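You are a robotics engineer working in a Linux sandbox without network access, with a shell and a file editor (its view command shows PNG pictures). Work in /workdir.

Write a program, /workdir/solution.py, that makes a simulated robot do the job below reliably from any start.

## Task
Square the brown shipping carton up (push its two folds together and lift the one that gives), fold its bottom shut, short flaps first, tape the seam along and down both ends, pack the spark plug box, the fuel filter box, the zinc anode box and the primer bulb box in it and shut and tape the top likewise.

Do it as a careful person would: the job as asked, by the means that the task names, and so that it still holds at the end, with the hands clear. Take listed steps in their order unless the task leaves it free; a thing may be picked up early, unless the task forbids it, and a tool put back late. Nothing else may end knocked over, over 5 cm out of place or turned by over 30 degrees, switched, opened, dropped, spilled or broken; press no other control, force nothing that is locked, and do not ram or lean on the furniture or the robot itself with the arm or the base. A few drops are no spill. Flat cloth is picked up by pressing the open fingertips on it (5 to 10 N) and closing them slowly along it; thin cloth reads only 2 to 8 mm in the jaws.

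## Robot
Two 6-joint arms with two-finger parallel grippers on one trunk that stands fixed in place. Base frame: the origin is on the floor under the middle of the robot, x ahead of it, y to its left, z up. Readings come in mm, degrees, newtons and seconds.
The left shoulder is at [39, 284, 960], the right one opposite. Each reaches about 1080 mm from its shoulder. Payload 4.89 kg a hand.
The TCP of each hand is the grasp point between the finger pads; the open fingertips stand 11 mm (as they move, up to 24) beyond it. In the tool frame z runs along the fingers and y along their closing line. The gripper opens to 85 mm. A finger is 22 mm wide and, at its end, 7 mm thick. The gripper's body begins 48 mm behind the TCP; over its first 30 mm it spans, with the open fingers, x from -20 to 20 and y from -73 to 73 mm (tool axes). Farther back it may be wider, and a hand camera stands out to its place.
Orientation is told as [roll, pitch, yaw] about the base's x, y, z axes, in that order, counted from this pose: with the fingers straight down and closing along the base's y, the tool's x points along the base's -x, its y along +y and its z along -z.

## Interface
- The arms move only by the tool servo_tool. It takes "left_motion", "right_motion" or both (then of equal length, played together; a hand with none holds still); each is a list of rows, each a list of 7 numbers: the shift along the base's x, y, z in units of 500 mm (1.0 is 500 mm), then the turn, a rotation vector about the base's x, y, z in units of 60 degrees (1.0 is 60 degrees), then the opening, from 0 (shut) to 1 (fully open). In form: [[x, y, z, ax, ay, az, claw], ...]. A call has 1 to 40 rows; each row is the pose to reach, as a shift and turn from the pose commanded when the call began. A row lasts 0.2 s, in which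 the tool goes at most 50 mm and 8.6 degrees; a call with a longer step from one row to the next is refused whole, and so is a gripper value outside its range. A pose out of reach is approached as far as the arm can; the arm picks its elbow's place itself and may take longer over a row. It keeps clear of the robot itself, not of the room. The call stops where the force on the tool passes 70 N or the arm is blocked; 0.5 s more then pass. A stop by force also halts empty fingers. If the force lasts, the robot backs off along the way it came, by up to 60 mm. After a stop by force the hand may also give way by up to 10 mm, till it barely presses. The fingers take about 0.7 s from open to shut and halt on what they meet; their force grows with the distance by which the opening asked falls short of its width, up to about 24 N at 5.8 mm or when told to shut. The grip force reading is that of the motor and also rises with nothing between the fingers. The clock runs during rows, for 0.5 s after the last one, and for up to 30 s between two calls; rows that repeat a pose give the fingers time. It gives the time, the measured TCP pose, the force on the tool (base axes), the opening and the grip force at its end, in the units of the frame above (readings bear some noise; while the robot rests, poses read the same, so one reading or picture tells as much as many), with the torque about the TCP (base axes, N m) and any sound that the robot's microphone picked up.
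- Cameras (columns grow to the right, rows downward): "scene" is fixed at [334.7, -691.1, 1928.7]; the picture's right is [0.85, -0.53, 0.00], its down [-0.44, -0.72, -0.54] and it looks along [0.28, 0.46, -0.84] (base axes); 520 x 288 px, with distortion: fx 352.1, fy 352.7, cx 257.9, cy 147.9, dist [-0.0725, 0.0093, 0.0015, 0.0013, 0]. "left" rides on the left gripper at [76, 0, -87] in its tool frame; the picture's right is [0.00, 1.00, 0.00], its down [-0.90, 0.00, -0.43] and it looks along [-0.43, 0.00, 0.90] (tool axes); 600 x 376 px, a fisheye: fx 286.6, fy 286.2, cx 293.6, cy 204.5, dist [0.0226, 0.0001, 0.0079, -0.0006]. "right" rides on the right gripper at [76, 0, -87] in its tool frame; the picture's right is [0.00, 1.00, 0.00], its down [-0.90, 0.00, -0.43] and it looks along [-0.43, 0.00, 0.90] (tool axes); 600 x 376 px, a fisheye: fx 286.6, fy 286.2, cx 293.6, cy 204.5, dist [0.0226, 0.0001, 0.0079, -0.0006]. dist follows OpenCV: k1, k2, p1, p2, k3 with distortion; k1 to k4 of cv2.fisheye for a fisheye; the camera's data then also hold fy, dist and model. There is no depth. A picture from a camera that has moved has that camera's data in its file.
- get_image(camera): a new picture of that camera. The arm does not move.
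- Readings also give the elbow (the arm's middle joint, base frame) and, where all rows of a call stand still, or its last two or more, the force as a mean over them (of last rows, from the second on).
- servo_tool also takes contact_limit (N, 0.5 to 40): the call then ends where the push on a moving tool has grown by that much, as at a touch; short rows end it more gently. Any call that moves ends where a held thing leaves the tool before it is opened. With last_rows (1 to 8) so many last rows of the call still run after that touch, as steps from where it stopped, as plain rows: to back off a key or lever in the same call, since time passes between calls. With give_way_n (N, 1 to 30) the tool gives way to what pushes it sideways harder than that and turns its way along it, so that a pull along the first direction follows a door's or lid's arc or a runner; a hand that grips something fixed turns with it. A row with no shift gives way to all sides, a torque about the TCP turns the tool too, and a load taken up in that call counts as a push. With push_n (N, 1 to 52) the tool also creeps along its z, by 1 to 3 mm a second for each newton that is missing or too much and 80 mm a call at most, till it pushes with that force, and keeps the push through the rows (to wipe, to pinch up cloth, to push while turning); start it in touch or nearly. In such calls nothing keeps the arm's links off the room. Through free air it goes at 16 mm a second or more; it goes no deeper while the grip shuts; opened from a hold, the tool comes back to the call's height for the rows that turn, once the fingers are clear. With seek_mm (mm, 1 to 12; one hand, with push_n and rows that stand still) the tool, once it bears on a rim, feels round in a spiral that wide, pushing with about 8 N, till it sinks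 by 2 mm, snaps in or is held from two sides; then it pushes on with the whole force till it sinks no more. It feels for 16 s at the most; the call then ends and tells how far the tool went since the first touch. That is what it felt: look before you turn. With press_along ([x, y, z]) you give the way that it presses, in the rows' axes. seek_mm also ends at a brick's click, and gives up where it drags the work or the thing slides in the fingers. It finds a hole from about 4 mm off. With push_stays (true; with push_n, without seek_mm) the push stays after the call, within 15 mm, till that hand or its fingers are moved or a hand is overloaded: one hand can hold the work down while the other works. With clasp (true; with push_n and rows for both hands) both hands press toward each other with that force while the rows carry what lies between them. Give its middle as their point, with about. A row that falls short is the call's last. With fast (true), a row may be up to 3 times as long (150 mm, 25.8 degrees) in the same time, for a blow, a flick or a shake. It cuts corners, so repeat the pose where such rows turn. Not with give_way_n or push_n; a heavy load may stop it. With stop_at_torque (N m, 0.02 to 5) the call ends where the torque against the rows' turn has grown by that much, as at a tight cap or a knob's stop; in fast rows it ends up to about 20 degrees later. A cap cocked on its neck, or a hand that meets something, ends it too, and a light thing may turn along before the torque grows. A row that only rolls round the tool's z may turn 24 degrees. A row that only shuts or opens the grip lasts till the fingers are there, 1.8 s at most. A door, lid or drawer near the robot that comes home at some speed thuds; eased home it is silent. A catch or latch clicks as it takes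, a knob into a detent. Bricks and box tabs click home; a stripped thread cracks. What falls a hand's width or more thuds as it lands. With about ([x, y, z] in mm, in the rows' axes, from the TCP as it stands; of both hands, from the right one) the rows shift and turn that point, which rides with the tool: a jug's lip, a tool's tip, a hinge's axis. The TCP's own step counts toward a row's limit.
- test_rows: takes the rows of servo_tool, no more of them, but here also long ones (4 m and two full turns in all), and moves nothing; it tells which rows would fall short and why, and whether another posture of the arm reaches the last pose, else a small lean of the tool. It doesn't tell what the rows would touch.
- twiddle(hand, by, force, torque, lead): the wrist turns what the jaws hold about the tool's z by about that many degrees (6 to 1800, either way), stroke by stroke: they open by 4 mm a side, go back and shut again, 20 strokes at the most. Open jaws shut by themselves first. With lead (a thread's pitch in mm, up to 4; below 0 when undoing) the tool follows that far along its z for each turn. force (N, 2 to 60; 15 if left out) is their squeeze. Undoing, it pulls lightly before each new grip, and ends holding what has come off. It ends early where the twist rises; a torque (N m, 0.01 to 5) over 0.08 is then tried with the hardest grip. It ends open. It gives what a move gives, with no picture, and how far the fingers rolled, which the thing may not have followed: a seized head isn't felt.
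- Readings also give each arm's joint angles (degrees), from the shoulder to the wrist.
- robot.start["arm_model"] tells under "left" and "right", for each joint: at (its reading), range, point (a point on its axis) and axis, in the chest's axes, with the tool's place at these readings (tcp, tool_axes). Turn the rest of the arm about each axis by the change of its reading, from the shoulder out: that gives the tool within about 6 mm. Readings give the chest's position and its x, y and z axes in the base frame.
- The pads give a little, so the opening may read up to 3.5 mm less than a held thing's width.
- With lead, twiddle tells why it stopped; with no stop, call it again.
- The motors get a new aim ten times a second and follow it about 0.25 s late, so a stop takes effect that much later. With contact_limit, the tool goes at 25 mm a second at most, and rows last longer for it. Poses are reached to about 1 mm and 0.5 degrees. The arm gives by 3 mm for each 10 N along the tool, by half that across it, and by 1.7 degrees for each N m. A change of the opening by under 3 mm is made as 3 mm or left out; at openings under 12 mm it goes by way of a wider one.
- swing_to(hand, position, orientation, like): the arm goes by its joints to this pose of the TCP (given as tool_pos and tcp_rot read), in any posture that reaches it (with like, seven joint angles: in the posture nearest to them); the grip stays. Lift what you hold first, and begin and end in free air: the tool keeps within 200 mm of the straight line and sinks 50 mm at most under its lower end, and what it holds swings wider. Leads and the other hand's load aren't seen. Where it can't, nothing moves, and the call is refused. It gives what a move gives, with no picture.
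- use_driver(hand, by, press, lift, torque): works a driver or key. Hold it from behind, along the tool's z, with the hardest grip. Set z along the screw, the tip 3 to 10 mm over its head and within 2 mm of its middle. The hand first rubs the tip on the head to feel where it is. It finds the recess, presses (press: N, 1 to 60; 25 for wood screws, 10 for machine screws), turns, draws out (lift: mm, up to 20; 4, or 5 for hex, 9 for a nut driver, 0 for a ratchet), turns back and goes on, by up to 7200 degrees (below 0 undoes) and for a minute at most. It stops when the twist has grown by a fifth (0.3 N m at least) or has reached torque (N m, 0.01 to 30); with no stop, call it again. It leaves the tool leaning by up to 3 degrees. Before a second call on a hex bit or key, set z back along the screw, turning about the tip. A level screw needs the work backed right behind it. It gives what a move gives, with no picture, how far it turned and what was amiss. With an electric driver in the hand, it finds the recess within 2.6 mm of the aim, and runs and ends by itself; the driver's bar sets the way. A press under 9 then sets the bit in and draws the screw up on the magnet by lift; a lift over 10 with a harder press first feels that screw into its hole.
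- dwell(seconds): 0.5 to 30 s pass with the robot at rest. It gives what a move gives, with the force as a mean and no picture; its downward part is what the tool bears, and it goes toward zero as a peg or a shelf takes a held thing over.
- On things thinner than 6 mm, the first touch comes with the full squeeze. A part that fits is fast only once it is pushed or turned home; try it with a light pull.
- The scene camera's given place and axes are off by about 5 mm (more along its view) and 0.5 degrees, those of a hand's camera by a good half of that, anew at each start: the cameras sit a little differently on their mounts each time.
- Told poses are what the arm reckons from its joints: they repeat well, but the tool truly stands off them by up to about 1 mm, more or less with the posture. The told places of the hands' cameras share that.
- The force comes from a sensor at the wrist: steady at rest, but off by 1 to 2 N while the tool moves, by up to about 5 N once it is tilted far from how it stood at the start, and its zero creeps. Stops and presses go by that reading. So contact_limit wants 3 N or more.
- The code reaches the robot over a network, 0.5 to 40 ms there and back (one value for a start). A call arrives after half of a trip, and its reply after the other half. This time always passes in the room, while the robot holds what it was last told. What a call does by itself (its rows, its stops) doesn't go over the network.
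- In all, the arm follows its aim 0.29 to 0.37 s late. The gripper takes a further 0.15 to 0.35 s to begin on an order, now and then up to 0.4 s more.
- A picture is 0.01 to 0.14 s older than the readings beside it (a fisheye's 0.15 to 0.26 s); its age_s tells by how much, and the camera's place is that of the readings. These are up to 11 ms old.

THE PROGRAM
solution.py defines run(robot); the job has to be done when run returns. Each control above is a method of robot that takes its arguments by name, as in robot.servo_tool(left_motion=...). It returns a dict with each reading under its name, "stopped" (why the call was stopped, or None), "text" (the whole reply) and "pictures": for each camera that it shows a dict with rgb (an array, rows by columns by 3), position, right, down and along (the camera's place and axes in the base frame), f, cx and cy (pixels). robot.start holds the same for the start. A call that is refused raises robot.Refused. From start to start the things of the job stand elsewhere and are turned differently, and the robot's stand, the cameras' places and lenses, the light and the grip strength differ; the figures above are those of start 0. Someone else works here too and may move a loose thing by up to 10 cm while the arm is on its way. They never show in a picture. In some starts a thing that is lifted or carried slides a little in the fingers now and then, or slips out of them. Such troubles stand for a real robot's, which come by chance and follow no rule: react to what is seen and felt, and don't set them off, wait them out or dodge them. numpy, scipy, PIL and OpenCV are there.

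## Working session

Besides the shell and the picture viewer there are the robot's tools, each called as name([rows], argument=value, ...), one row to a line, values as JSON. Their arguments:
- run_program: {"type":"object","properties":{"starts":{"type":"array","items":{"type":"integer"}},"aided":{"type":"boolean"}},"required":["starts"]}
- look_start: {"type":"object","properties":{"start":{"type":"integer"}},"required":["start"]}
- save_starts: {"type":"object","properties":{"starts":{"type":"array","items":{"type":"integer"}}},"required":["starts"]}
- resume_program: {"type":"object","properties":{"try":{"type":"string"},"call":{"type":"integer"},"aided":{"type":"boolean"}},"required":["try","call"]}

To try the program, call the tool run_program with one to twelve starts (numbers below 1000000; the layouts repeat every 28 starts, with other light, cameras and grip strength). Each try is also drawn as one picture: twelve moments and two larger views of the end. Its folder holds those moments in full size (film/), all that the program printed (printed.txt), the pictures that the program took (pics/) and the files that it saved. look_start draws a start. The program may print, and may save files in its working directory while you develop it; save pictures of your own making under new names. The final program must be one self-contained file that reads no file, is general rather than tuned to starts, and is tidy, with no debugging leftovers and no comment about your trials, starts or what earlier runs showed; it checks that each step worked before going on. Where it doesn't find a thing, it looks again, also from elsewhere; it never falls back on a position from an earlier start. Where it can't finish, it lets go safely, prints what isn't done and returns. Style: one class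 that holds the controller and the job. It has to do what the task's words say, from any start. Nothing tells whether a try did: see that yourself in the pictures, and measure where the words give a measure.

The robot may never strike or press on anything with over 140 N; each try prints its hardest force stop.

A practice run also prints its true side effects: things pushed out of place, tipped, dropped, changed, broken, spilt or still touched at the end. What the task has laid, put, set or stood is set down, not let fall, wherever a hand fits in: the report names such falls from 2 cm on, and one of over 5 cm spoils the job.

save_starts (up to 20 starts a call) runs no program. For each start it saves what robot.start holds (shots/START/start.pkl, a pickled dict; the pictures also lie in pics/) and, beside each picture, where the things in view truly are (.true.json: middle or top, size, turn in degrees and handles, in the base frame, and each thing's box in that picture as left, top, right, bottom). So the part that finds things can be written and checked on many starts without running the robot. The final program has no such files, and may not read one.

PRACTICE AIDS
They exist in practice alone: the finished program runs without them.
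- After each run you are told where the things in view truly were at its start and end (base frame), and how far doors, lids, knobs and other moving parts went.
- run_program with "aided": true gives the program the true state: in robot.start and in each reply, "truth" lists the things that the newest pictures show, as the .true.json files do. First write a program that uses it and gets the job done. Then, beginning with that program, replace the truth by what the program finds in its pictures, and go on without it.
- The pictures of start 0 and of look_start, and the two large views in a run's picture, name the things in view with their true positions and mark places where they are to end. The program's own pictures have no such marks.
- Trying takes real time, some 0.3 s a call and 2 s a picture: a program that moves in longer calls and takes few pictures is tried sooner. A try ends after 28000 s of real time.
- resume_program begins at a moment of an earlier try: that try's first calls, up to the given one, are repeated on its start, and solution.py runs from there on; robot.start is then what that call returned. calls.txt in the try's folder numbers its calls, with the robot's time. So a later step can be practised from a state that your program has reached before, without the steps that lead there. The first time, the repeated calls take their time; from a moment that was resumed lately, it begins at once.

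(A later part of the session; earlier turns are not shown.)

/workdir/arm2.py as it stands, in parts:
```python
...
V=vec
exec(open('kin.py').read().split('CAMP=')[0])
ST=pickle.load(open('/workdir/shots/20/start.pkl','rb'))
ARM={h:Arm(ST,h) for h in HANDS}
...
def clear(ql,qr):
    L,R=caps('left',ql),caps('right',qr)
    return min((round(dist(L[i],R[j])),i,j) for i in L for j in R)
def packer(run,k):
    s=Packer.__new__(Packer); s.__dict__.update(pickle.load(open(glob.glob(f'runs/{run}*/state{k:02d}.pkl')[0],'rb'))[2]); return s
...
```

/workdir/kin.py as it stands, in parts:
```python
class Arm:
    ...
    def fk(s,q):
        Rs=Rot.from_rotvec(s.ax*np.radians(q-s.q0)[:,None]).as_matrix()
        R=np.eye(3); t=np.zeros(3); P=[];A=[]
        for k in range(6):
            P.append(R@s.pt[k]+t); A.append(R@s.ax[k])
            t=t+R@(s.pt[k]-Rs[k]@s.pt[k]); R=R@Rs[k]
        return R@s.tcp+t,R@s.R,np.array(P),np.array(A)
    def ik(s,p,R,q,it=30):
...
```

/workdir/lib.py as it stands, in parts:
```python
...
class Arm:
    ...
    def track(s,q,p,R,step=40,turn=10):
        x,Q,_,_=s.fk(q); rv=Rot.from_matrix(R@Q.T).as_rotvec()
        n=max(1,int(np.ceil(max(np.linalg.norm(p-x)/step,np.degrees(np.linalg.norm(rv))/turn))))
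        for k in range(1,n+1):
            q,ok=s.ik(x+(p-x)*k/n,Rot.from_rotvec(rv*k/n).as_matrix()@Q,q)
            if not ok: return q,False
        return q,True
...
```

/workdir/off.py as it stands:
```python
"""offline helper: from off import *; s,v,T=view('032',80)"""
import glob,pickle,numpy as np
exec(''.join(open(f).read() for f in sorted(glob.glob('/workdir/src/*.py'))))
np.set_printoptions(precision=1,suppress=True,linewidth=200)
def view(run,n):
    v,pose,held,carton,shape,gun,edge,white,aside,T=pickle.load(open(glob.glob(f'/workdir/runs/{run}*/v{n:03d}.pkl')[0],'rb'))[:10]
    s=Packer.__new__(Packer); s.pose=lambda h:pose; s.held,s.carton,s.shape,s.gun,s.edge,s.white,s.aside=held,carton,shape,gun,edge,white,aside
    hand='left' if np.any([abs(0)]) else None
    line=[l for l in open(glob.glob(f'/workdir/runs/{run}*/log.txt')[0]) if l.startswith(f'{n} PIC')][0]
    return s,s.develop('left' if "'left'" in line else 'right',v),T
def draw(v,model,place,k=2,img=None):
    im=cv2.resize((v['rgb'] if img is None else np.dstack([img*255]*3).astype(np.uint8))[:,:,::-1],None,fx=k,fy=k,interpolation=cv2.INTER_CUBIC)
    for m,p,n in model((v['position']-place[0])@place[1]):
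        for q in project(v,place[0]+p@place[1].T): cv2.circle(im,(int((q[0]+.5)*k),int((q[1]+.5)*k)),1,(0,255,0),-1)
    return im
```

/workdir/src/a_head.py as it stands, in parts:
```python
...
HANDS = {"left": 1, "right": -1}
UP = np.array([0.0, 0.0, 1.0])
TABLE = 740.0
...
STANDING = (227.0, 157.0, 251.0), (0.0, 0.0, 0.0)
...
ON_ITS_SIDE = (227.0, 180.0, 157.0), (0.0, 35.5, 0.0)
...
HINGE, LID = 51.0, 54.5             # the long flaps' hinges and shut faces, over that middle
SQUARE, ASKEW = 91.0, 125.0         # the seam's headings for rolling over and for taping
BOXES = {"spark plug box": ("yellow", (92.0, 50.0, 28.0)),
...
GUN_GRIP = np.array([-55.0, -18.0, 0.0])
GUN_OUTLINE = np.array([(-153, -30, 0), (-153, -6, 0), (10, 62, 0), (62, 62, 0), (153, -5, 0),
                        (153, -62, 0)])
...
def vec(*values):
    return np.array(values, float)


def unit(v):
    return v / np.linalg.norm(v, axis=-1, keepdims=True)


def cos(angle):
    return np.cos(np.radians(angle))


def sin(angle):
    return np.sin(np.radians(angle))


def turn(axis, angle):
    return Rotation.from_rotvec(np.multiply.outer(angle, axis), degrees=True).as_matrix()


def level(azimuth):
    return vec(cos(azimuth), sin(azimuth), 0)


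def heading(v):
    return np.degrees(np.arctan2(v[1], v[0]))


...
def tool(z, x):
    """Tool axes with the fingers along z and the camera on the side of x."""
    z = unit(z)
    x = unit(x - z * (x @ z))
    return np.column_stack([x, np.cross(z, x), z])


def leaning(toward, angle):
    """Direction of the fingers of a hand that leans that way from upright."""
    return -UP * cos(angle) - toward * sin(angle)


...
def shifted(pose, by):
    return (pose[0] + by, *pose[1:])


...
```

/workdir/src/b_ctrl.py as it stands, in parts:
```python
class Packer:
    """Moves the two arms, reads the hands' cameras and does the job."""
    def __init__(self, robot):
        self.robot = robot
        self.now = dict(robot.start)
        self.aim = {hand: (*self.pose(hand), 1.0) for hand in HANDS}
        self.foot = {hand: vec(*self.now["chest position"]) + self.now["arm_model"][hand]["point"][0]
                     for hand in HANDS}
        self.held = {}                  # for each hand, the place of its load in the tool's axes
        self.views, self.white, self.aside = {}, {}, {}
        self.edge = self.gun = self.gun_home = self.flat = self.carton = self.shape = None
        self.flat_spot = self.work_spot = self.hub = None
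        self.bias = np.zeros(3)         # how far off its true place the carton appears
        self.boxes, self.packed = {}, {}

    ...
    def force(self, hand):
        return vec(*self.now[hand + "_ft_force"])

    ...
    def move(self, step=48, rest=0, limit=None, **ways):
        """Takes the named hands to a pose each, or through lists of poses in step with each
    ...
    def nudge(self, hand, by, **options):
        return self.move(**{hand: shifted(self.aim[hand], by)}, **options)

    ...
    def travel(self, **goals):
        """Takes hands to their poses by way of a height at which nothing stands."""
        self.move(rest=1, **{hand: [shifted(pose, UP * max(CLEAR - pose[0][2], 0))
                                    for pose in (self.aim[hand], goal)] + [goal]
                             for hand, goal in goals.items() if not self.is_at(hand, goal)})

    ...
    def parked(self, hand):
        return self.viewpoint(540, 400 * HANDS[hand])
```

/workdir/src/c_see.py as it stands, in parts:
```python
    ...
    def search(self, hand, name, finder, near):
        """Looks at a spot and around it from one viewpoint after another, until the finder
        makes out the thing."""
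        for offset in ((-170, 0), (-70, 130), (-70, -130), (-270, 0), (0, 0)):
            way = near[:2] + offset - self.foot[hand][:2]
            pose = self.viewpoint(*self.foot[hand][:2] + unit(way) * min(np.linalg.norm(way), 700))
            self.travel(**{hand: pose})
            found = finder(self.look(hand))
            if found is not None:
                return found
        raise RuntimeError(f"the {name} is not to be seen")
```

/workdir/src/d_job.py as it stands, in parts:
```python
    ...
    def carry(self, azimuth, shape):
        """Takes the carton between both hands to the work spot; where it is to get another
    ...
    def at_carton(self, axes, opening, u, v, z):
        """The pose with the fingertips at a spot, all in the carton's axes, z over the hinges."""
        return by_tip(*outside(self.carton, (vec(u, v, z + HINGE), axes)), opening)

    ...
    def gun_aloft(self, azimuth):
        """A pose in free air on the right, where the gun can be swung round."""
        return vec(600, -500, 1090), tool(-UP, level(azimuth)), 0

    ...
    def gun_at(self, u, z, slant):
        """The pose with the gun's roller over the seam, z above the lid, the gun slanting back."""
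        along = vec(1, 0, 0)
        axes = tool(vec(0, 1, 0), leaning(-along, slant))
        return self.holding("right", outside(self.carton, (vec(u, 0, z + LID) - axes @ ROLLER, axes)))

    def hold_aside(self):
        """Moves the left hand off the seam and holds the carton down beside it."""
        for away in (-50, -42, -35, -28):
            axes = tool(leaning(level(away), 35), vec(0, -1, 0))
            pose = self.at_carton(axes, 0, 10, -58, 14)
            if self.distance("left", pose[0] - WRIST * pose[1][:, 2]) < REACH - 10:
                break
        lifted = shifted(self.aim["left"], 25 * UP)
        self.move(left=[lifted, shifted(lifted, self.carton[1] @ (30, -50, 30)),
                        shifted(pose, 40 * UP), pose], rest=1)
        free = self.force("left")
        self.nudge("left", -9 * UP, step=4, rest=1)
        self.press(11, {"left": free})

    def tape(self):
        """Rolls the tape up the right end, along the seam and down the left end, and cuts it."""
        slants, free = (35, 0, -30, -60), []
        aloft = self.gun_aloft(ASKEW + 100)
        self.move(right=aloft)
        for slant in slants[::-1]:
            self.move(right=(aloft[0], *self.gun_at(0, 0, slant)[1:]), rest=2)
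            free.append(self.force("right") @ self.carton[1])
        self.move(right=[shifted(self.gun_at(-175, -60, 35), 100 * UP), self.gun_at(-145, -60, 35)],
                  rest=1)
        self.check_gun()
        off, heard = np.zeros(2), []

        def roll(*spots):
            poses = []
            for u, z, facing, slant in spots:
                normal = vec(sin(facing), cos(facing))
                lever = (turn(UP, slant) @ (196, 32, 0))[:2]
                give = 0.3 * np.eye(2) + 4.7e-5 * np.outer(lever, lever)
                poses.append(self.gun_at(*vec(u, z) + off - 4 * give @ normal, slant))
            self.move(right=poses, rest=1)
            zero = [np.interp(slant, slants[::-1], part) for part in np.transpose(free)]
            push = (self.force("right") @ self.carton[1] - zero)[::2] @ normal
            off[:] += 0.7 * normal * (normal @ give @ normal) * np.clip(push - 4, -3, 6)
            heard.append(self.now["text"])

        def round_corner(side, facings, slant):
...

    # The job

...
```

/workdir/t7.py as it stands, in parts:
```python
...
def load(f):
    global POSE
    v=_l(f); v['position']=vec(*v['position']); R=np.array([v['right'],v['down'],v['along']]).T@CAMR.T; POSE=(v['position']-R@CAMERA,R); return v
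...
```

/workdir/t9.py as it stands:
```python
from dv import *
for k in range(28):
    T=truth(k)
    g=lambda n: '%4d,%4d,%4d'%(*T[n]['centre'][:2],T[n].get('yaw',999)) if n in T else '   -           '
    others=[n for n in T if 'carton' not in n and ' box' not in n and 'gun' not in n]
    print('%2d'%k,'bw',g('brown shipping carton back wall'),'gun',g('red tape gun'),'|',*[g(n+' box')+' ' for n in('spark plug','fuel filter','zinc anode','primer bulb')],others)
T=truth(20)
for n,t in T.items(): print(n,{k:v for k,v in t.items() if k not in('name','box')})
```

```bash
cd /workdir && cat dv.py | head -30; cat t7.py | head -30; python3 t9.py | head -28 | cut -c1-130
```

```text
import json,glob,cv2,pickle,numpy as np
def load(f):
    p=json.load(open(f[:-4]+'.json')); p['rgb']=cv2.imread(f)[:,:,::-1].copy(); return p
def truth(k):
    T={}
    for f in glob.glob(f'/workdir/shots/{k%28}/pics/*.true.json'):
        t=json.load(open(f))
        for x in (t['things'] if isinstance(t,dict) else t): T[x['name']]=x
    return T
import time
from dv import *
exec(open('src/a_head.py').read()+'class P:\n    def pose(s,h): return POSE\n'+open('src/c_see.py').read())
np.set_printoptions(precision=1,suppress=True)
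CAMR=np.array([[0,1,0],[-.9026,0,-.4304],[-.4304,0,.9026]]).T
_l=load
def load(f):
    global POSE
    v=_l(f); v['position']=vec(*v['position']); R=np.array([v['right'],v['down'],v['along']]).T@CAMR.T; POSE=(v['position']-R@CAMERA,R); return v
def err(pl,t,per=180): return '%5.1f,%5.1f,%5.1f'%(*(pl[0][:2]-t['centre'][:2]),wrap(heading(pl[1][:,0])-t['yaw'],per))
for k in (1,4,5,9,10,13,23,24):
  T=truth(k); s=P(); s.white={}; s.gun=None; s.aside={}
  for n,h in (('003_right','right'),('002_left','left')):
    t0=time.time(); v=s.develop(h,load(f'runs/028_start{k}/pics/{n}.png')); s.edge=s.find_table_edge(v); o=['%2d'%k,h[0],s.edge,'%.1f'%s.aside[h]]
    if h=='right':
        g=s.find_gun(v); o.append('gun '+(err(g,T['red tape gun'],360) if 'red tape gun' in T else str(g[0][:2])+'%.0f'%heading(g[1][:,0])))
    f=s.find_flat_carton(v); y={1:-67,4:-129,5:-84,9:-79,10:-120,13:-65,23:-9,24:-134}[k]+180
    o.append('flat '+(err(f,dict(centre=vec(*T['brown shipping carton back wall']['centre'])+75*level(y),yaw=y),360) if f else 'none'))
    if h=='left':
      for b in BOXES:
        r=s.find_box(v,b); o.append(b[:4]+' '+(err(r[0],T[b])+('' if r[1]==BOXES[b][1] else '!') if r else 'none'))
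    print(*o,'%.1fs'%(time.time()-t0))
  for n in ('006_left','009_left','010_right'):
    f=f'runs/028_start{k}/pics/{n}.png'
    if not glob.glob(f): continue
    v=s.develop(n[4:],load(f))
    if 'left' in n:
        b=min(BOXES,key=lambda b:np.linalg.norm(vec(*T[b]['centre'])[:2]-(v['position']+200*vec(*v['along']))[:2]))
        r=s.find_box(v,b); e=r[0][0]-T[b]['centre']; print('      hover',b[:4],err(r[0],T[b]),'cam right %.1f'%(e@v['right']),r[1])
    else:
 0 bw  740,-374, 999 gun    -            |  715, 136, -68   819, 188,-132   762,  -1,-135   901,   9, -19  []
 1 bw  842,-232, 999 gun  835,-455,  15 |  656,  81,-169   654, 192,  12   763, 149, -86   893, 122,-168  []
 2 bw  799,-285, 999 gun    -            |  799, 163,-113   762, 292, -69   849,  45,-157   923, 169,  35  []
 3 bw  797,-373, 999 gun    -            |  802, 250,  41   865, 143, -90   754,   2,-111   992, -19,   0  []
 4 bw  796,-413, 999 gun    -            |  681,  80, -11   839, 106, -75   753, -25, 159   925, -24,   5  []
 5 bw  712,-426, 999 gun    -            |  660, -69, -69   757, 162, 151   759,  -4,  25   887, 115, 133  []
 6 bw  821,-361, 999 gun    -            |  729, -10,  92   957, 154,-145   850,  15, -95   984,  -2, -79  []
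 7 bw  775,-345, 999 gun    -            |  712, 152,  -5   946,  28, -82   862, 147,-146   820, -14,-118  []
 8 bw  808,-342, 999 gun    -            |  647,  -5, 112   660, 210, 116   790,  -8,  70   923,  48,  93  []
 9 bw  911,-367, 999 gun 1009,-564,  12 |  797,  -5,-101   828,  83,-179   914,   2, -65  1014, 162, 103  []
10 bw  773,-202, 999 gun    -            |  669, 348,  60   749, 105,-161   732, 202, 119   904, 153, -60  []
11 bw  825,-195, 999 gun    -            |  794, 121,  87   978, 171,-100   868, 328,-104   730, 368,-177  []
12 bw    -            gun    -            |  721,  14, 172   833, 143, -58   829,   1,-101   995,  79, 158  []
13 bw  797,-382, 999 gun  842,-683, -13 |  702, -21, -59   831,  96, -54   950,  32,  73   654, 147,  57  []
14 bw  774,-367, 999 gun    -            |  707,  -7,  90   879, 154, 121   739, 198, -43   869,  12,  12  []
15 bw  825,-245, 999 gun  844,-506,  10 |  670, 137,-101   805, 282,  24   763, 166, 162   932, 124,  -7  []
16 bw  874,-344, 999 gun    -            |  850,  27, -81   938, 127, 119   718, 159,  52   684,  -7,  56  []
17 bw  777,-218, 999 gun    -            |  705, 222,  43   877, 264, 112   843,  94,   9   976,  29,-114  []
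18 bw  860,-337, 999 gun    -            |  713, -44, -87   826, 312,  26   817, 152,  30   869,  35,-142  []
19 bw  719,-332, 999 gun  760,-583,  11 |  713, 103, -32   685, 259, 172   789, 223,  17   861,  38, -10  []
20 bw  775,-195, 999 gun  794,-456,  10 |  653, 298,  78   782, 233, -82   946, 152, -36   643, 135,  31  []
21 bw  825,-302, 999 gun    -            |  758,  38,  30   778, 239,-159   887,  34,-101   986, 220, 133  []
22 bw  793,-244, 999 gun  839,-502, -11 |  802, 308,  88   708, 361, -26   765, 120,-111   974, 269, -61  []
23 bw  894,-188, 999 gun  801,-428,  36 |  674, 195, -94   755, 340, 177   748, 106, -94   891,  60,  13  []
24 bw  811,-343, 999 gun    -            |  786,  12, 100   775, 220, 107   884,   6, 157   822, 114,  26  []
25 bw  835,-321, 999 gun  788,-511,  30 |  660, 153, -46   775, 189,-118   912, 170,  11   813,  44,-135  []
26 bw  690,-320, 999 gun    -            |  671, 159,-105   839, 160,-105   722,   6, 132   963,  30,  67  []
27 bw  812,-206, 999 gun  922,-457,   5 |  697, 230,-149   719, 121, 162   997, 259, 134   841, 196,  23  []
```

```bash
cd /workdir && cat > t12.py <<'E'
from arm2 import *
s=packer('034',7)
ql0=V(18.3,70.9,29.5,95.2,58.8,-157); qr0=V(34.4,15.5,93.8,115.7,130.1,-5.7)
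spots=[(740,-150),(740,-116),(770,-120),(800,-82),(830,-39)]
import sys
for az in (125,135,145):
  for fs in (-60,-52):
    res={}
    for x,y in spots:
        s.carton=(V(x,y,865.5),turn(UP,az)); qs=[]; q=qr0
        for u,z,sl in ((10,12,0),(55,12,fs/2),(100,12,fs),(125,0,fs),(125,-30,fs),(125,-60,fs),(150,-66,-35)):
            q,ok=ARM['right'].track(q,*s.gun_at(u,z,sl)[:2]); qs.append(q)
        for u0 in (10,40):
          for away,lean in ((-50,35),(-35,35),(-20,35),(-35,45),(-20,45),(-60,25)):
            p=s.at_carton(tool(leaning(level(away),lean),vec(0,-1,0)),0,u0,-58,3)
            ql,ok=ARM['left'].ik(*p[:2],ql0,80)
            res.setdefault((u0,away,lean),[]).append('%4d/%2d'%(min(clear(ql,q)[0] for q in qs),ql[2]) if ok else '   -   ')
    print('az',az,'slant',fs)
    for k,v in res.items(): print('  ',k,*v)
E
python3 t12.py
```

```text
az 125 slant -60
   (10, -50, 35)  -16/42  -14/47  -44/36  -77/29  -87/20
   (10, -35, 35)   11/55   14/60   -8/51  -24/47  -36/42
   (10, -20, 35)  -14/64  -15/68  -15/61  -16/58  -15/54
   (10, -35, 45)   20/61   19/65    0/57  -19/53  -34/48
   (10, -20, 45)  -14/71  -18/74  -18/68  -25/64  -31/61
   (10, -60, 25)  -54/26  -48/34  -80/16    -       -   
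   (40, -50, 35)   12/51   13/55  -11/46  -36/40  -59/33
   (40, -35, 35)   19/63   18/67   18/59    7/55   -5/50
   (40, -20, 35)  -13/71  -15/74  -15/68  -17/65  -18/61
   (40, -35, 45)   23/68   20/72   20/64   10/60   -6/55
   (40, -20, 45)  -14/77  -18/80  -19/74  -24/71  -28/67
   (40, -60, 25)  -20/39  -14/44  -48/32  -78/26  -84/15
az 125 slant -52
   (10, -50, 35)  -12/42  -24/47  -32/36  -53/29  -71/20
   (10, -35, 35)    8/55    1/60  -10/51  -27/47  -38/42
   (10, -20, 35)  -24/64  -27/68  -28/61  -31/58  -34/54
   (10, -35, 45)   17/61    8/65   -1/57  -20/53  -36/48
   (10, -20, 45)  -12/71  -18/74  -18/68  -25/64  -32/61
   (10, -60, 25)  -35/26  -53/34  -56/16    -       -   
   (40, -50, 35)   11/51    1/55  -11/46  -33/40  -50/33
   (40, -35, 35)   12/63    9/67    9/59    0/55  -13/50
   (40, -20, 35)  -19/71  -22/74  -22/68  -24/65  -26/61
   (40, -35, 45)   21/68   17/72   17/64    4/60  -12/55
   (40, -20, 45)   -4/77   -9/80  -10/74  -17/71  -24/67
   (40, -60, 25)  -17/39  -26/44  -37/32  -56/26  -71/15
az 135 slant -60
   (10, -50, 35)   69/55   62/59   45/50   17/46  -14/40
   (10, -35, 35)   33/64   30/68   29/61   26/58   12/54
   (10, -20, 35)   -2/70   -5/74   -6/68  -10/65  -13/62
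   (10, -35, 45)   41/71   36/74   36/67   29/64   22/60
   (10, -20, 45)    6/77    1/81    1/74   -6/72  -12/69
   (10, -60, 25)   41/41   36/46   14/35  -17/29  -51/22
   (40, -50, 35)   62/63   60/66   60/59   42/54   14/50
   (40, -35, 35)   31/71   27/75   27/68   23/65   20/61
   (40, -20, 35)    2/77   -2/81   -3/75   -7/72  -12/69
   (40, -35, 45)   40/77   35/81   35/74   30/71   25/67
   (40, -20, 45)    8/84    3/87    3/81   -4/78  -11/76
   (40, -60, 25)   61/51   58/55   40/46   12/42  -20/36
az 135 slant -52
   (10, -50, 35)   57/55   54/59   49/50   23/46   -4/40
   (10, -35, 35)   25/64   21/68   21/61   16/58   11/54
   (10, -20, 35)   -4/70   -9/74  -10/68  -16/65  -22/62
   (10, -35, 45)   41/71   36/74   35/67   29/64   23/60
   (10, -20, 45)    7/77    3/81    2/74   -4/72  -10/69
   (10, -60, 25)   47/41   33/46   24/35    0/29  -26/22
   (40, -50, 35)   54/63   50/66   50/59   44/54   17/50
   (40, -35, 35)   27/71   23/75   23/68   18/65   13/61
   (40, -20, 35)   -3/77   -7/81   -8/75  -13/72  -18/69
   (40, -35, 45)   43/77   37/81   37/74   30/71   23/67
   (40, -20, 45)   16/84   12/87   11/81    5/78   -1/76
   (40, -60, 25)   61/51   54/55   44/46   17/42  -10/36
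az 145 slant -60
   (10, -50, 35)   81/64   77/68   77/61   73/57   69/53
   (10, -35, 35)   49/71   45/75   44/68   39/66   34/62
   (10, -20, 35)   17/75   12/79   11/73    6/71    0/69
   (10, -35, 45)   63/78   58/81   58/75   51/72   43/69
   (10, -20, 45)   28/82   23/86   22/80   16/78    9/76
   (10, -60, 25)   66/51   63/56   62/47   57/43   44/38
   (40, -50, 35)   75/72   72/75   72/68   67/65   63/61
   (40, -35, 35)   48/78   44/82   43/75   38/73   32/70
   (40, -20, 35)   19/82   15/86   14/80    9/78    4/76
   (40, -35, 45)   62/84   56/88   56/81   49/79   42/76
   (40, -20, 45)   30/88   25/92   25/86   18/84   11/82
   (40, -60, 25)   65/60   65/64   65/56   65/53   62/49
az 145 slant -52
   (10, -50, 35)   72/64   68/68   68/61   63/57   58/53
   (10, -35, 35)   45/71   40/75   39/68   33/66   27/62
   (10, -20, 35)   15/75   11/79   10/73    4/71   -2/69
   (10, -35, 45)   63/78   58/81   58/75   51/72   43/69
   (10, -20, 45)   28/82   23/86   23/80   16/78   10/76
   (10, -60, 25)   69/51   66/56   65/47   61/43   54/38
   (40, -50, 35)   71/72   66/75   66/68   61/65   55/61
   (40, -35, 35)   46/78   41/82   40/75   35/73   29/70
   (40, -20, 35)   18/82   13/86   12/80    6/78   -1/76
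   (40, -35, 45)   65/84   60/88   60/81   53/79   45/76
   (40, -20, 45)   35/88   31/92   30/86   25/84   18/82
   (40, -60, 25)   62/60   62/64   62/56   62/53   62/49
```

```bash
cd /workdir && cat > dry.py <<'E'
"""kinematic dry run of the program's steps"""
import glob,pickle,numpy as np,collections,traceback
src=''.join(open(f).read() for f in sorted(glob.glob('/workdir/src/*.py'))).replace('raise RuntimeError(','str(')
exec(compile(src,'prog','exec'))
np.set_printoptions(precision=1,suppress=True,linewidth=200)
Rot=Rotation; V=vec
exec(open('kin.py').read().split('CAMP=')[0])
exec('ST='+open('arm2.py').read().split('ST=')[1].split('def packer')[0])
class Dry(Packer):
    def __init__(s):
        class R: start=ST
        Packer.__init__(s,R); s.q={h:ARM[h].q0.copy() for h in HANDS}; s.reset(); s.edge=600
    def reset(s): s.worst=(999,); s.bad=[]; s.elbow=999; s.trunk=999
    def pose(s,h): return s.aim[h][:2] if hasattr(s,'aim') else Packer.pose(s,h)
    def send(s,rows,limit):
        where=[f.name+':%d'%f.lineno for f in traceback.extract_stack() if f.filename=='prog' and f.name not in('move','nudge','send','roll','sweep','travel')][-1:]
        for k,row in enumerate(rows):
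            for h,p in row.items():
                s.q[h],ok=ARM[h].ik(*p[:2],s.q[h],25)
                if not ok: s.bad.append((h,*where,round(np.linalg.norm(ARM[h].fk(s.q[h])[0]-p[0]))))
                s.elbow=min(s.elbow,s.q[h][2])
            if k%3==0 or k==len(rows)-1: s.worst=min(s.worst,(*clear(s.q['left'],s.q['right']),*where))
        s.aim.update(rows[-1])
    def press(s,*a): pass
    def lower(s,depth,*hands,**k): s.move(**{h:shifted(s.aim[h],-depth/2*UP) for h in hands}); return True
    def look(s,h): return None
    def find_carton(s,v): return s.carton
    def find_gun(s,v): return s.gun
    def find_flat_carton(s,v): return s.flat
    def find_box(s,v,n): return s.boxes[n]
    def check_gun(s): return 0
    def hub_in_hand(s): return 0
    def push(s,*a): return 4
    def report(s):
        b={}
        for h,w,e in s.bad: b[h[0]+' '+w]=max(b.get(h[0]+' '+w,0),e)
        r='clr %s elb %d %s'%(s.worst,s.elbow,b or ''); s.reset(); return r
E
cat > t13.py <<'E'
from dry import *
import dry,sys
for az in map(float,sys.argv[1:]):
  dry.ASKEW=az
  for x,y in [(720,-150),(780,-82),(810,-39),(810,-80)]:
    s=Dry(); s.work_spot=V(x,y,TABLE); s.gun=(V(x+100,-520,769),turn(UP,10)); s.shape=STANDING; s.carton=(V(x,y,865.5),turn(UP,91))
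    s.travel(left=s.parked('left'),right=s.parked('right')); s.reset(); print(az,x,y)
    for n,f in (('yaw',lambda:s.carry(az,STANDING)),('fold',s.fold_shut),('pick',s.pick_gun),('tape',s.tape),('put',s.put_gun_back),('roll',lambda:s.carry(SQUARE,ON_ITS_SIDE))):
        f(); print('    ',n,s.report())
E
time (python3 t13.py 125 > o1.txt & python3 t13.py 137 > o2.txt; wait); cat o1.txt o2.txt
```

```text
125.0 720 -150
     yaw clr (198, 'fin', 'fin', 'carry:838') elb 50 
     fold clr (18, 'fin', 'fin', 'fold_shut:894') elb 50 
     pick clr (187, 'w3', 'fin', 'pick_gun:936') elb 73 
     tape clr (-39, 'el', 'w3', 'tape:1054') elb 29 
     put clr (195, 'up', 'w3', 'put_gun_back:973') elb 91 
     roll clr (198, 'fin', 'fin', 'carry:838') elb 44 
125.0 780 -82
     yaw clr (198, 'fin', 'fin', 'carry:838') elb 30 
     fold clr (18, 'fin', 'fin', 'fold_shut:894') elb 10 
     pick clr (187, 'w3', 'fin', 'pick_gun:936') elb 58 
     tape clr (-85, 'el', 'w2', 'tape:1055') elb 2 {'l tape:1056': 37}
     put clr (178, 'fin', 'w3', 'put_gun_back:973') elb 77 
     roll clr (198, 'fin', 'fin', 'carry:838') elb 18 
125.0 810 -39
     yaw clr (198, 'fin', 'fin', 'carry:838') elb 8 
     fold clr (10, 'fin', 'w3', 'fold_shut:915') elb 2 {'r fold_shut:887': 164, 'r fold_shut:905': 274, 'r fold_shut:906': 245, 'r fold_shut:908': 201, 'r fold_shut:915': 288, 'r fold_shut:918': 624}
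     pick clr (301, 'fin', 'fin', 'pick_gun:936') elb 2 {'r pick_gun:936': 570, 'r pick_gun:940': 312, 'r pick_gun:941': 410, 'r grip:359': 410, 'r pick_gun:948': 382, 'r pick_gun:949': 214}
     tape clr (-96, 'el', 'w1', 'tape:1048') elb 2 {'r tape:1006': 40, 'r tape:1008': 224, 'r tape:1010': 549, 'r tape:1032': 519, 'r tape:1033': 435, 'r tape:1035': 534, 'r round_corner:1030': 528, 'r tape:1038': 509, 'r tape:1041': 468, 'r tape:1045': 294, 'r tape:1048': 298, 'r tape:1050': 260, 'r tape:1053': 231, 'r tape:1054': 315}
     put clr (88, 'el', 'w1', 'put_gun_back:973') elb 2 {'r put_gun_back:973': 196, 'r put_gun_back:978': 359, 'r set_down:697': 399, 'r grip:359': 399, 'r put_gun_back:980': 315}
     roll clr (227, 'w3', 'fin', 'carry:842') elb 2 {'r locate_carton:802': 447, 'r search:544': 408, 'r carry:835': 432, 'r carry:836': 217, 'r carry:838': 224, 'r carry:842': 465, 'r carry:845': 366, 'r carry:847': 450, 'l locate_carton:802': 56}
125.0 810 -80
     yaw clr (198, 'fin', 'fin', 'carry:838') elb 6 
     fold clr (3, 'fin', 'w3', 'fold_shut:918') elb 2 {'r fold_shut:905': 120, 'r fold_shut:906': 102, 'r fold_shut:915': 180, 'r fold_shut:918': 271}
     pick clr (187, 'w3', 'fin', 'pick_gun:936') elb 50 
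     tape clr (-66, 'el', 'w3', 'tape:1056') elb 18 
     put clr (168, 'fin', 'w3', 'put_gun_back:973') elb 73 
     roll clr (198, 'fin', 'fin', 'carry:838') elb 2 {'r locate_carton:802': 553, 'l locate_carton:802': 98}
137.0 720 -150
     yaw clr (198, 'fin', 'fin', 'carry:838') elb 17 
     fold clr (0, 'w3', 'w2', 'fold_shut:911') elb 50 
     pick clr (171, 'w3', 'fin', 'pick_gun:936') elb 73 
     tape clr (58, 'w2', 'fin', 'tape:1045') elb 2 {'r tape:1010': 60}
     put clr (231, 'up', 'w3', 'put_gun_back:973') elb 91 
     roll clr (198, 'fin', 'fin', 'carry:838') elb 42 {'r carry:842': 0, 'r carry:845': 0, 'r carry:847': 0, 'r locate_carton:802': 1}
137.0 780 -82
     yaw clr (198, 'fin', 'fin', 'carry:838') elb 2 {'r carry:847': 405, 'r locate_carton:802': 620}
     fold clr (5, 'w2', 'fo', 'fold_shut:911') elb 2 {'r fold_shut:887': 485, 'r fold_shut:889': 472, 'r fold_shut:891': 443, 'r fold_shut:894': 367, 'r fold_shut:895': 355, 'r fold_shut:903': 393, 'r fold_shut:905': 493, 'r fold_shut:906': 482, 'r fold_shut:908': 465, 'r fold_shut:915': 448, 'r fold_shut:918': 466}
     pick clr (263, 'w3', 'fin', 'pick_gun:936') elb 2 {'r pick_gun:936': 291, 'r pick_gun:940': 346, 'r pick_gun:941': 445, 'r grip:359': 445, 'r pick_gun:948': 417, 'r pick_gun:949': 238}
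     tape clr (-65, 'el', 'w1', 'tape:1056') elb 2 {'r tape:1006': 40, 'r tape:1008': 222, 'r tape:1010': 682, 'r tape:1032': 589, 'r tape:1033': 580, 'r tape:1035': 589, 'r round_corner:1030': 586, 'r tape:1038': 556, 'r tape:1041': 500, 'r tape:1045': 178, 'r tape:1048': 202, 'r tape:1050': 165, 'r tape:1053': 54, 'r tape:1054': 44}
     put clr (73, 'up', 'w1', 'put_gun_back:973') elb 52 {'r put_gun_back:973': 40, 'r put_gun_back:978': 394, 'r set_down:697': 434, 'r grip:359': 434, 'r put_gun_back:980': 349}
     roll clr (219, 'w3', 'fin', 'carry:842') elb 2 {'r locate_carton:802': 406, 'r carry:835': 523, 'r carry:836': 457, 'r carry:838': 515, 'r carry:842': 441, 'r carry:845': 145, 'r carry:847': 369}
137.0 810 -39
     yaw clr (190, 'fin', 'fin', 'carry:845') elb 2 {'r carry:842': 19, 'r carry:845': 20, 'r carry:847': 341, 'r locate_carton:802': 633, 'r search:544': 434}
     fold clr (125, 'w3', 'w1', 'fold_shut:895') elb 2 {'r locate_carton:802': 449, 'r search:544': 434, 'r fold_shut:887': 546, 'r fold_shut:889': 535, 'r fold_shut:891': 511, 'r fold_shut:894': 464, 'r fold_shut:895': 462, 'r fold_shut:903': 480, 'r fold_shut:905': 558, 'r fold_shut:906': 550, 'r fold_shut:908': 502, 'r fold_shut:915': 564, 'r fold_shut:918': 464}
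     pick clr (285, 'w3', 'fin', 'pick_gun:936') elb 2 {'r pick_gun:936': 381, 'r pick_gun:940': 312, 'r pick_gun:941': 410, 'r grip:359': 410, 'r pick_gun:948': 382, 'r pick_gun:949': 214}
     tape clr (-96, 'el', 'w1', 'round_corner:1030') elb 2 {'r tape:1006': 40, 'r tape:1008': 222, 'r tape:1010': 716, 'r tape:1032': 632, 'r tape:1033': 623, 'r tape:1035': 630, 'r round_corner:1030': 627, 'r tape:1038': 604, 'r tape:1041': 556, 'r tape:1045': 217, 'r tape:1048': 162, 'r tape:1050': 128, 'r tape:1053': 91, 'r tape:1054': 82}
     put clr (84, 'up', 'w1', 'put_gun_back:973') elb 33 {'r put_gun_back:973': 76, 'r put_gun_back:978': 359, 'r set_down:697': 399, 'r grip:359': 399, 'r put_gun_back:980': 315}
     roll clr (188, 'w3', 'fin', 'carry:838') elb 2 {'r locate_carton:802': 447, 'r search:544': 432, 'r carry:835': 613, 'r carry:836': 543, 'r carry:838': 454, 'r carry:842': 492, 'r carry:845': 369, 'r carry:847': 437, 'l locate_carton:802': 56}
137.0 810 -80
     yaw clr (147, 'sh', 'el', 'locate_carton:802') elb 2 {'r carry:842': 95, 'r carry:845': 54, 'r carry:847': 429, 'r locate_carton:802': 634}
     fold clr (116, 'w3', 'w1', 'fold_shut:891') elb 2 {'r fold_shut:887': 527, 'r fold_shut:889': 300, 'r fold_shut:891': 488, 'r fold_shut:894': 412, 'r fold_shut:895': 435, 'r fold_shut:903': 406, 'r fold_shut:905': 496, 'r fold_shut:906': 525, 'r fold_shut:908': 504, 'r fold_shut:915': 540, 'r fold_shut:918': 441}
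     pick clr (244, 'w3', 'fin', 'pick_gun:936') elb 2 {'r pick_gun:936': 316, 'r pick_gun:940': 312, 'r pick_gun:941': 410, 'r grip:359': 410, 'r pick_gun:948': 382, 'r pick_gun:949': 214}
     tape clr (-54, 'up', 'w1', 'tape:1056') elb 2 {'r tape:1006': 40, 'r tape:1008': 222, 'r tape:1010': 725, 'r tape:1032': 647, 'r tape:1033': 463, 'r tape:1035': 632, 'r round_corner:1030': 633, 'r tape:1038': 613, 'r tape:1041': 596, 'r tape:1045': 275, 'r tape:1048': 193, 'r tape:1050': 156, 'r tape:1053': 73, 'r tape:1054': 63}
     put clr (100, 'up', 'w1', 'put_gun_back:973') elb 45 {'r put_gun_back:973': 52, 'r put_gun_back:978': 359, 'r set_down:697': 399, 'r grip:359': 399, 'r put_gun_back:980': 315}
     roll clr (232, 'w3', 'fin', 'carry:842') elb 2 {'r locate_carton:802': 455, 'r carry:835': 588, 'r carry:836': 574, 'r carry:838': 570, 'r carry:842': 508, 'r carry:845': 387, 'r carry:847': 426, 'l locate_carton:802': 98}
real	0m9.336s
user	0m14.765s
sys	0m0.092s
```

```bash
cd /workdir && cat > dry.py <<'E'
"""kinematic dry run of the program's steps"""
import glob,pickle,numpy as np,collections,traceback,sys
src=''.join(open(f).read() for f in sorted(glob.glob('/workdir/src/*.py'))).replace('raise RuntimeError(','str(')
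exec(compile(src,'prog','exec'))
np.set_printoptions(precision=1,suppress=True,linewidth=200)
V=vec
ST=pickle.load(open('/workdir/shots/20/start.pkl','rb'))
def geom(h,p,Q):
    s=HANDS[h]; foot=V(60,420*s,960); z=Q[:,2]; w3=p-242*z; r=w3-foot
    n=level(heading(r)+90+s*np.degrees(np.arcsin(min(1,134/np.hypot(*r[:2]))))); f=np.cross(n,UP)
    c=np.cross(z,n); d=unit(c); w2=w3-100*d; a,b=(w2-foot)@f,(w2-foot)[2]; D=np.hypot(a,b)
    ang=np.arctan2(b,a)+np.arccos(np.clip((D*D+425**2-392**2)/(2*425*D),-1,1))
    m=s*n; el=foot+425*(f*np.cos(ang)+UP*np.sin(ang))-7*m; w1=w2+127*m; j2=foot-138*m; eu=el-131*m
    caps={'sh':(foot,j2-20*m,60),'up':(j2,eu,52),'el':(eu-20*m,el,58),'fo':(el,w1,40),'w1':(w1+10*m,w2,42),'w2':(w2-20*d,w3,42),'w3':(w3-20*z,p-90*z,42),
      'cam':(p+Q@(40,0,-95),p+Q@(76,0,-95),28),'fin':(p-60*z,p-10*z,20)}
    roll=heading(n@Q[:,1::-1])
    return caps,817-D,roll,np.degrees(np.arcsin(np.linalg.norm(c)))
t=np.linspace(0,1,10)[:,None]
def pts(c): return np.vstack([a+t*(b-a) for a,b,r in c.values()]),np.repeat([r for a,b,r in c.values()],10),np.repeat(list(c),10)
def clear(L,R):
    (a,ra,na),(b,rb,nb)=pts(L),pts(R); D=np.linalg.norm(a[:,None]-b[None],axis=2)-ra[:,None]-rb[None]
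    i,j=np.unravel_index(D.argmin(),D.shape); return round(D[i,j]),str(na[i]),str(nb[j])
class Dry(Packer):
    def __init__(s):
        class R: start=ST
        Packer.__init__(s,R); s.reset(); s.edge=600
    def reset(s): s.worst=(999,); s.slack={h:(999,) for h in HANDS}; s.roll=(0,); s.sing=(90,); s.minx=(999,)
    def pose(s,h): return s.aim[h][:2] if hasattr(s,'aim') else Packer.pose(s,h)
    def send(s,rows,limit):
        f=sys._getframe()
        while f.f_code.co_filename!='prog' or f.f_code.co_name in('move','nudge','send','roll','sweep','travel','lower','grip'): 
            f=f.f_back
            if f is None: break
        where=f'{f.f_code.co_name[:5]}:{f.f_lineno}' if f else ''
        for k,row in enumerate(rows):
            s.aim.update(row)
            if k%2==0 or k==len(rows)-1:
                g={h:geom(h,*s.aim[h][:2]) for h in HANDS}
                for h in HANDS:
                    s.slack[h]=min(s.slack[h],(round(g[h][1]),where)); s.roll=max(s.roll,(round(abs(g[h][2])),h[0],where)); s.sing=min(s.sing,(round(g[h][3]),h[0],where))
                    s.minx=min(s.minx,(round(min(g[h][0][k][1][0] for k in('fo','w1','w2'))),h[0],where))
                s.worst=min(s.worst,(*clear(g['left'][0],g['right'][0]),where))
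    def press(s,*a): pass
    def lower(s,depth,*hands,**k): s.move(**{h:shifted(s.aim[h],-depth/2*UP) for h in hands}); return True
    def look(s,h): return None
    def find_carton(s,v): return s.carton
    def find_gun(s,v): return s.gun
    def find_flat_carton(s,v): return s.flat
    def find_box(s,v,n): return s.boxes[n]
    def check_gun(s): return 0
    def hub_in_hand(s): return 0
    def report(s):
        j=lambda x:' '.join(map(str,x))
        r=f"clr {j(s.worst):26s} L {j(s.slack['left']):15s} R {j(s.slack['right']):15s} roll {j(s.roll):17s} sing {j(s.sing):16s} minx {j(s.minx)}"; s.reset(); return r
E
cat > t13.py <<'E'
from dry import *
import dry,sys
for a in sys.argv[1:]:
    x,y,az=map(float,a.split(',')); dry.ASKEW=az
    s=Dry(); s.work_spot=V(x-20,y,TABLE); s.gun=(V(x+80,-520,769),turn(UP,10)); s.shape=STANDING; s.carton=(V(x-20,y,865.5),turn(UP,91))
    s.travel(left=s.parked('left'),right=s.parked('right')); s.reset(); print(a)
    for n,f in (('yaw',lambda:s.carry(az,STANDING)),('fold',s.fold_shut),('pick',s.pick_gun),('tape',s.tape),('put',s.put_gun_back),('roll',lambda:s.carry(SQUARE,ON_ITS_SIDE))):
        f()
        r=s.report()
        if n not in('pick','put'): print('    %4s'%n,r)
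E
time python3 t13.py 740,-150,125 740,-150,135 815,-100,125 815,-100,135 815,-160,130
```

```text
740,-150,125
     yaw clr 231 fin fin carry:838      L 203 carry:835   R 79 locat:802    roll 158 r locat:802   sing 42 r carry:835   minx 412 l locat:802/workdir/dry.py:17: RuntimeWarning: invalid value encountered in arcsin
  return caps,817-D,roll,np.degrees(np.arcsin(np.linalg.norm(c)))
Traceback (most recent call last):
  File "/workdir/t13.py", line 8, in <module>
    f()
    ~^^
  File "prog", line 887, in fold_shut
  File "prog", line 378, in travel
  File "prog", line 313, in move
  File "/workdir/dry.py", line 40, in send
    s.slack[h]=min(s.slack[h],(round(g[h][1]),where)); s.roll=max(s.roll,(round(abs(g[h][2])),h[0],where)); s.sing=min(s.sing,(round(g[h][3]),h[0],where))
                                                                                                                               ~~~~~^^^^^^^^^
ValueError: cannot convert float NaN to integer

real	0m0.507s
user	0m0.605s
sys	0m0.053s
```

```bash
cd /workdir && sed -i 's/np.arcsin(np.linalg.norm(c))/np.arcsin(min(1,np.linalg.norm(c)))/' dry.py && time python3 t13.py 740,-150,125 740,-150,135 815,-100,125 815,-100,135 815,-160,130; sed -n '838p;847p;887p;905p;915p' <(cat src/*.py)
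```

```text
740,-150,125
     yaw clr 231 fin fin carry:838      L 203 carry:835   R 79 locat:802    roll 158 r locat:802   sing 42 r carry:835   minx 412 l locat:802
    fold clr 19 w3 w2 fold_:911         L 198 fold_:911   R 78 fold_:915    roll 62 l fold_:907    sing 60 l fold_:897   minx 399 l fold_:907
    tape clr -40 el w3 tape:1054        L 27 tape:1056    R 82 tape:1010    roll 139 r tape:1006   sing 35 r tape:1010   minx 268 r tape:1008
    roll clr 231 fin fin carry:838      L 75 locat:802    R 75 locat:802    roll 174 r carry:836   sing 27 r carry:835   minx 379 l carry:835
740,-150,135
     yaw clr 231 fin fin carry:838      L 203 carry:835   R 21 locat:802    roll 168 r locat:802   sing 42 r carry:835   minx 382 l carry:847
    fold clr 3 w3 w2 fold_:911          L 191 fold_:911   R 77 fold_:915    roll 56 l fold_:907    sing 60 l fold_:907   minx 373 l fold_:907
    tape clr 49 el w3 tape:1054         L 63 tape:1056    R 11 tape:1010    roll 140 r tape:1006   sing 35 r round:1030  minx 255 r tape:1008
    roll clr 226 w3 up carry:842        L 75 locat:802    R 75 locat:802    roll 176 r carry:842   sing 28 r carry:835   minx 352 l carry:835
815,-100,125
     yaw clr 231 fin fin carry:838      L 203 carry:835   R 14 locat:802    roll 152 r locat:802   sing 42 r carry:842   minx 465 l locat:802
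    fold clr 23 w3 w2 fold_:911         L 170 fold_:911   R -3 fold_:915    roll 65 l fold_:907    sing 56 l fold_:897   minx 470 l fold_:887
    tape clr -70 el w3 tape:1055        L 2 tape:1056     R 22 tape:1010    roll 139 r tape:1006   sing 35 r tape:1010   minx 268 r tape:1008
    roll clr 231 fin fin carry:838      L 13 locat:802    R 9 locat:802     roll 163 r carry:836   sing 26 r carry:835   minx 438 l carry:835
815,-100,135
     yaw clr 231 fin fin carry:838      L 203 carry:835   R -46 locat:802   roll 162 r locat:802   sing 42 r carry:842   minx 449 l locat:802
    fold clr 7 w3 w2 fold_:911          L 168 fold_:911   R -4 fold_:915    roll 59 l fold_:908    sing 65 l fold_:897   minx 447 l fold_:907
    tape clr -2 el w2 tape:1054         L 17 tape:1056    R -32 tape:1010   roll 140 r tape:1006   sing 35 r tape:1010   minx 255 r tape:1008
    roll clr 231 fin fin carry:838      L 13 locat:802    R 9 locat:802     roll 180 r carry:838   sing 28 r carry:835   minx 421 l carry:835
815,-160,130
     yaw clr 231 fin fin carry:838      L 203 carry:835   R -22 locat:802   roll 162 r locat:802   sing 42 r carry:842   minx 459 l locat:802
    fold clr 8 w3 w2 fold_:911          L 136 fold_:911   R 16 fold_:915    roll 60 l fold_:908    sing 64 l fold_:897   minx 459 l fold_:907
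    tape clr -3 el w3 tape:1054         L 14 tape:1056    R -25 tape:1010   roll 140 r tape:1006   sing 35 r tape:1010   minx 261 r tape:1008
    roll clr 231 fin fin carry:838      L 3 locat:802     R 3 locat:802     roll 180 r carry:838   sing 27 r carry:835   minx 430 l carry:835
        self.sweep(start + 48 * apart, start, rest=2)
        self.sweep(goal, goal + 36 * apart, goal + 44 * apart + 140 * up)
        self.travel(left=left(135, 0, 110), right=right(-82.5, 0, 110))
        self.move(right=shifted(on_far_flap(60), 45 * UP))
        self.move(right=right(-20, -38, 120))
real	0m1.989s
user	0m2.125s
sys	0m0.056s
```

```bash
cd /workdir && python3 - <<'E'
def sub(f,a,b):
    s=open(f).read(); assert s.count(a)==1,(f,a,s.count(a)); open(f,'w').write(s.replace(a,b))
f='src/d_job.py'; s=open(f).read()
a=s.index('    def hold_aside(self):'); b=s.index('    # The job')
new='''    def hold_aside(self):
        """Moves the left hand off the seam and holds the carton down beside it."""
        pose = self.at_carton(tool(leaning(level(-42), 40), vec(0, -1, 0)), 0, 35, -58, 15)
        lifted = shifted(self.aim["left"], 25 * UP)
        self.move(left=[lifted, shifted(lifted, self.carton[1] @ (30, -50, 30)),
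                        shifted(pose, 40 * UP), pose], rest=1)
        free = self.force("left")
        self.nudge("left", -9 * UP, step=4, rest=1)
        self.press(14, {"left": free})

    def roll(self, *spots):
        """Runs the roller through spots (u, z, facing, slant), where facing is the angle of the
        card's normal from upright. The hand aims as far into the card as it gives under 4 N."""
        poses = []
        for u, z, facing, slant in spots:
            normal = vec(sin(facing), cos(facing))
            lever = (turn(UP, slant) @ (196, 32, 0))[:2]
            give = (0.3 * np.eye(2) + 4.7e-5 * np.outer(lever, lever)) @ normal
            poses.append(self.gun_at(*vec(u, z) + self.path_error - 4 * give, slant))
        self.move(right=poses, rest=2)
        return normal, give @ normal

    def roll_on(self, *spots):
        """Rolls, and then corrects the path until the roller bears on the card as it should."""
        for _ in range(10):
            normal, give = self.roll(*spots)
            zero = [np.interp(spots[-1][3], SLANTS, part) for part in np.transpose(self.unloaded)]
            excess = ((self.force("right") - zero) @ self.carton[1])[::2] @ normal - 4
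            self.path_error += 0.8 * give * normal * np.clip(excess, -4, 8)
            if -1.5 < excess < 2.5:
                return
            spots = spots[-1:]
        raise RuntimeError("the roller doesn't bear on the carton")

    def round_corner(self, side, facings, slant):
        """Goes round a corner with some room, so that the roller can't catch on it."""
        self.path_error += 6 * vec(sin(facings[-1]), cos(facings[-1]))
        spots = [(side * 108.5 + 17 * sin(a), 17 * cos(a) - 5, a, slant) for a in facings]
        self.roll_on(*spots)

    def tape(self):
        """Rolls the tape up the right end, along the seam and down the left end, and cuts it."""
        last, first = SLANTS[0], SLANTS[-1]
        aloft = self.gun_aloft(ASKEW + 100)
        self.move(right=aloft)
        self.unloaded, self.path_error = [], np.zeros(2)
        for slant in SLANTS:
            self.move(right=(aloft[0], *self.gun_at(0, 0, slant)[1:]), rest=3)
            self.unloaded.append(self.force("right"))
        self.move(right=[shifted(self.gun_at(-160, 0, first), self.carton[1] @ (0, 100, 0)),
                         self.gun_at(-145, -10, first)], rest=1)
        self.check_gun()
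        self.move(right=self.gun_at(-145, -60, first))
        self.roll_on(*[(u, -60, -90, first) for u in (-145, -140, -135, -130, -125.5)])
        for heights in (range(-55, -29, 5), range(-25, -9, 5)):
            self.roll_on(*[(-125.5, z, -90, first) for z in heights])
        self.round_corner(-1, range(-90, 1, 15), first)
        for spots in (range(-100, -69, 5), range(-65, -29, 5), range(-25, 11, 5)):
            self.check_gun()
            self.roll_on(*[(u, 12, 0, first * (10 - u) / 110) for u in spots])
        self.hold_aside()
        for spots in (range(15, 41, 5), range(45, 71, 5), range(75, 101, 5)):
            self.check_gun()
            self.roll_on(*[(u, 12, 0, last * (u - 10) / 90) for u in spots])
        self.round_corner(1, range(0, 91, 15), last)
        for heights in (range(-10, -36, -5), range(-40, -61, -5)):
            self.roll_on(*[(125.5, z, 90, last) for z in heights])
        for slant in range(-55, -29, 5):
            self.roll((125.5, -60, 90, slant))
            if "snap" in self.now["text"]:
                break
        self.move(right=self.gun_at(145, -62, slant), step=5)
        self.move(right=[self.gun_at(150, 40, -40), self.gun_at(0, 80, 0)], step=20)
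        self.move(right=aloft)
        self.move(left=[shifted(self.aim["left"], 60 * UP), self.parked("left")])

'''
open(f,'w').write(s[:a]+new+s[b:])
sub('src/a_head.py','SQUARE, ASKEW = 91.0, 125.0','SQUARE, ASKEW = 91.0, 135.0')
sub('src/a_head.py','GUN_OUTLINE =','SLANTS = (-60, -30, 0, 20)          # of the gun, backward from upright, on its way over the carton\nGUN_OUTLINE =')
sub('src/b_ctrl.py','self.hub = None\n','self.hub = self.unloaded = self.path_error = None\n')
E
sed -i 's/    def check_gun(s): return 0/    def check_gun(s): return 0\n    def roll_on(s,*a): s.roll(*a)/; s/s\.roll=/s.wr=/g; s/max(s\.roll,/max(s.wr,/; s/j(s\.roll)/j(s.wr)/; s/,.roll.,.sweep./,"roll","roll_on","sweep"/' dry.py; python3 t13.py 740,-150,135 740,-116,135 815,-100,135 815,-130,135 815,-130,140 | grep -v "yaw\|roll clr"; cat src/*.py | grep -n "def tape\|def hold_aside\|def fold_shut"
```

```text
740,-150,135
    fold clr 3 w3 w2 fold_:912          L 191 fold_:912   R 77 fold_:916    roll 56 l fold_:908    sing 60 l fold_:908   minx 373 l fold_:908
    tape clr 63 w2 fin tape:1052        L 135 hold_:993   R 102 tape:1038   roll 140 r tape:1033   sing 42 r tape:1038   minx 255 r tape:1036
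740,-116,135
    fold clr 7 w3 w2 fold_:912          L 203 fold_:888   R 65 fold_:916    roll 57 l fold_:908    sing 63 l fold_:908   minx 372 l fold_:908
    tape clr 58 w2 fin tape:1061        L 148 hold_:993   R 105 tape:1038   roll 140 r tape:1033   sing 42 r tape:1038   minx 255 r tape:1036
815,-100,135
    fold clr 7 w3 w2 fold_:912          L 168 fold_:912   R -4 fold_:916    roll 59 l fold_:909    sing 65 l fold_:898   minx 447 l fold_:908
    tape clr 45 el w3 round:1027        L 86 hold_:993    R 34 tape:1038    roll 140 r tape:1033   sing 42 r tape:1038   minx 255 r tape:1036
815,-130,135
    fold clr 3 w3 w2 fold_:912          L 151 fold_:912   R 6 fold_:916     roll 59 l fold_:908    sing 66 l fold_:898   minx 447 l fold_:908
    tape clr 54 el w3 round:1027        L 76 hold_:993    R 33 tape:1038    roll 140 r tape:1033   sing 42 r tape:1038   minx 255 r tape:1036
815,-130,140
    fold clr -3 w3 w2 fold_:912         L 146 fold_:912   R 6 fold_:916     roll 56 l fold_:908    sing 58 l fold_:908   minx 437 l fold_:908
    tape clr 68 w2 fin tape:1052        L 94 hold_:993    R 5 tape:1038     roll 139 r tape:1033   sing 42 r tape:1036   minx 251 r tape:1036
860:    def fold_shut(self):
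989:    def hold_aside(self):
1029:    def tape(self):
```

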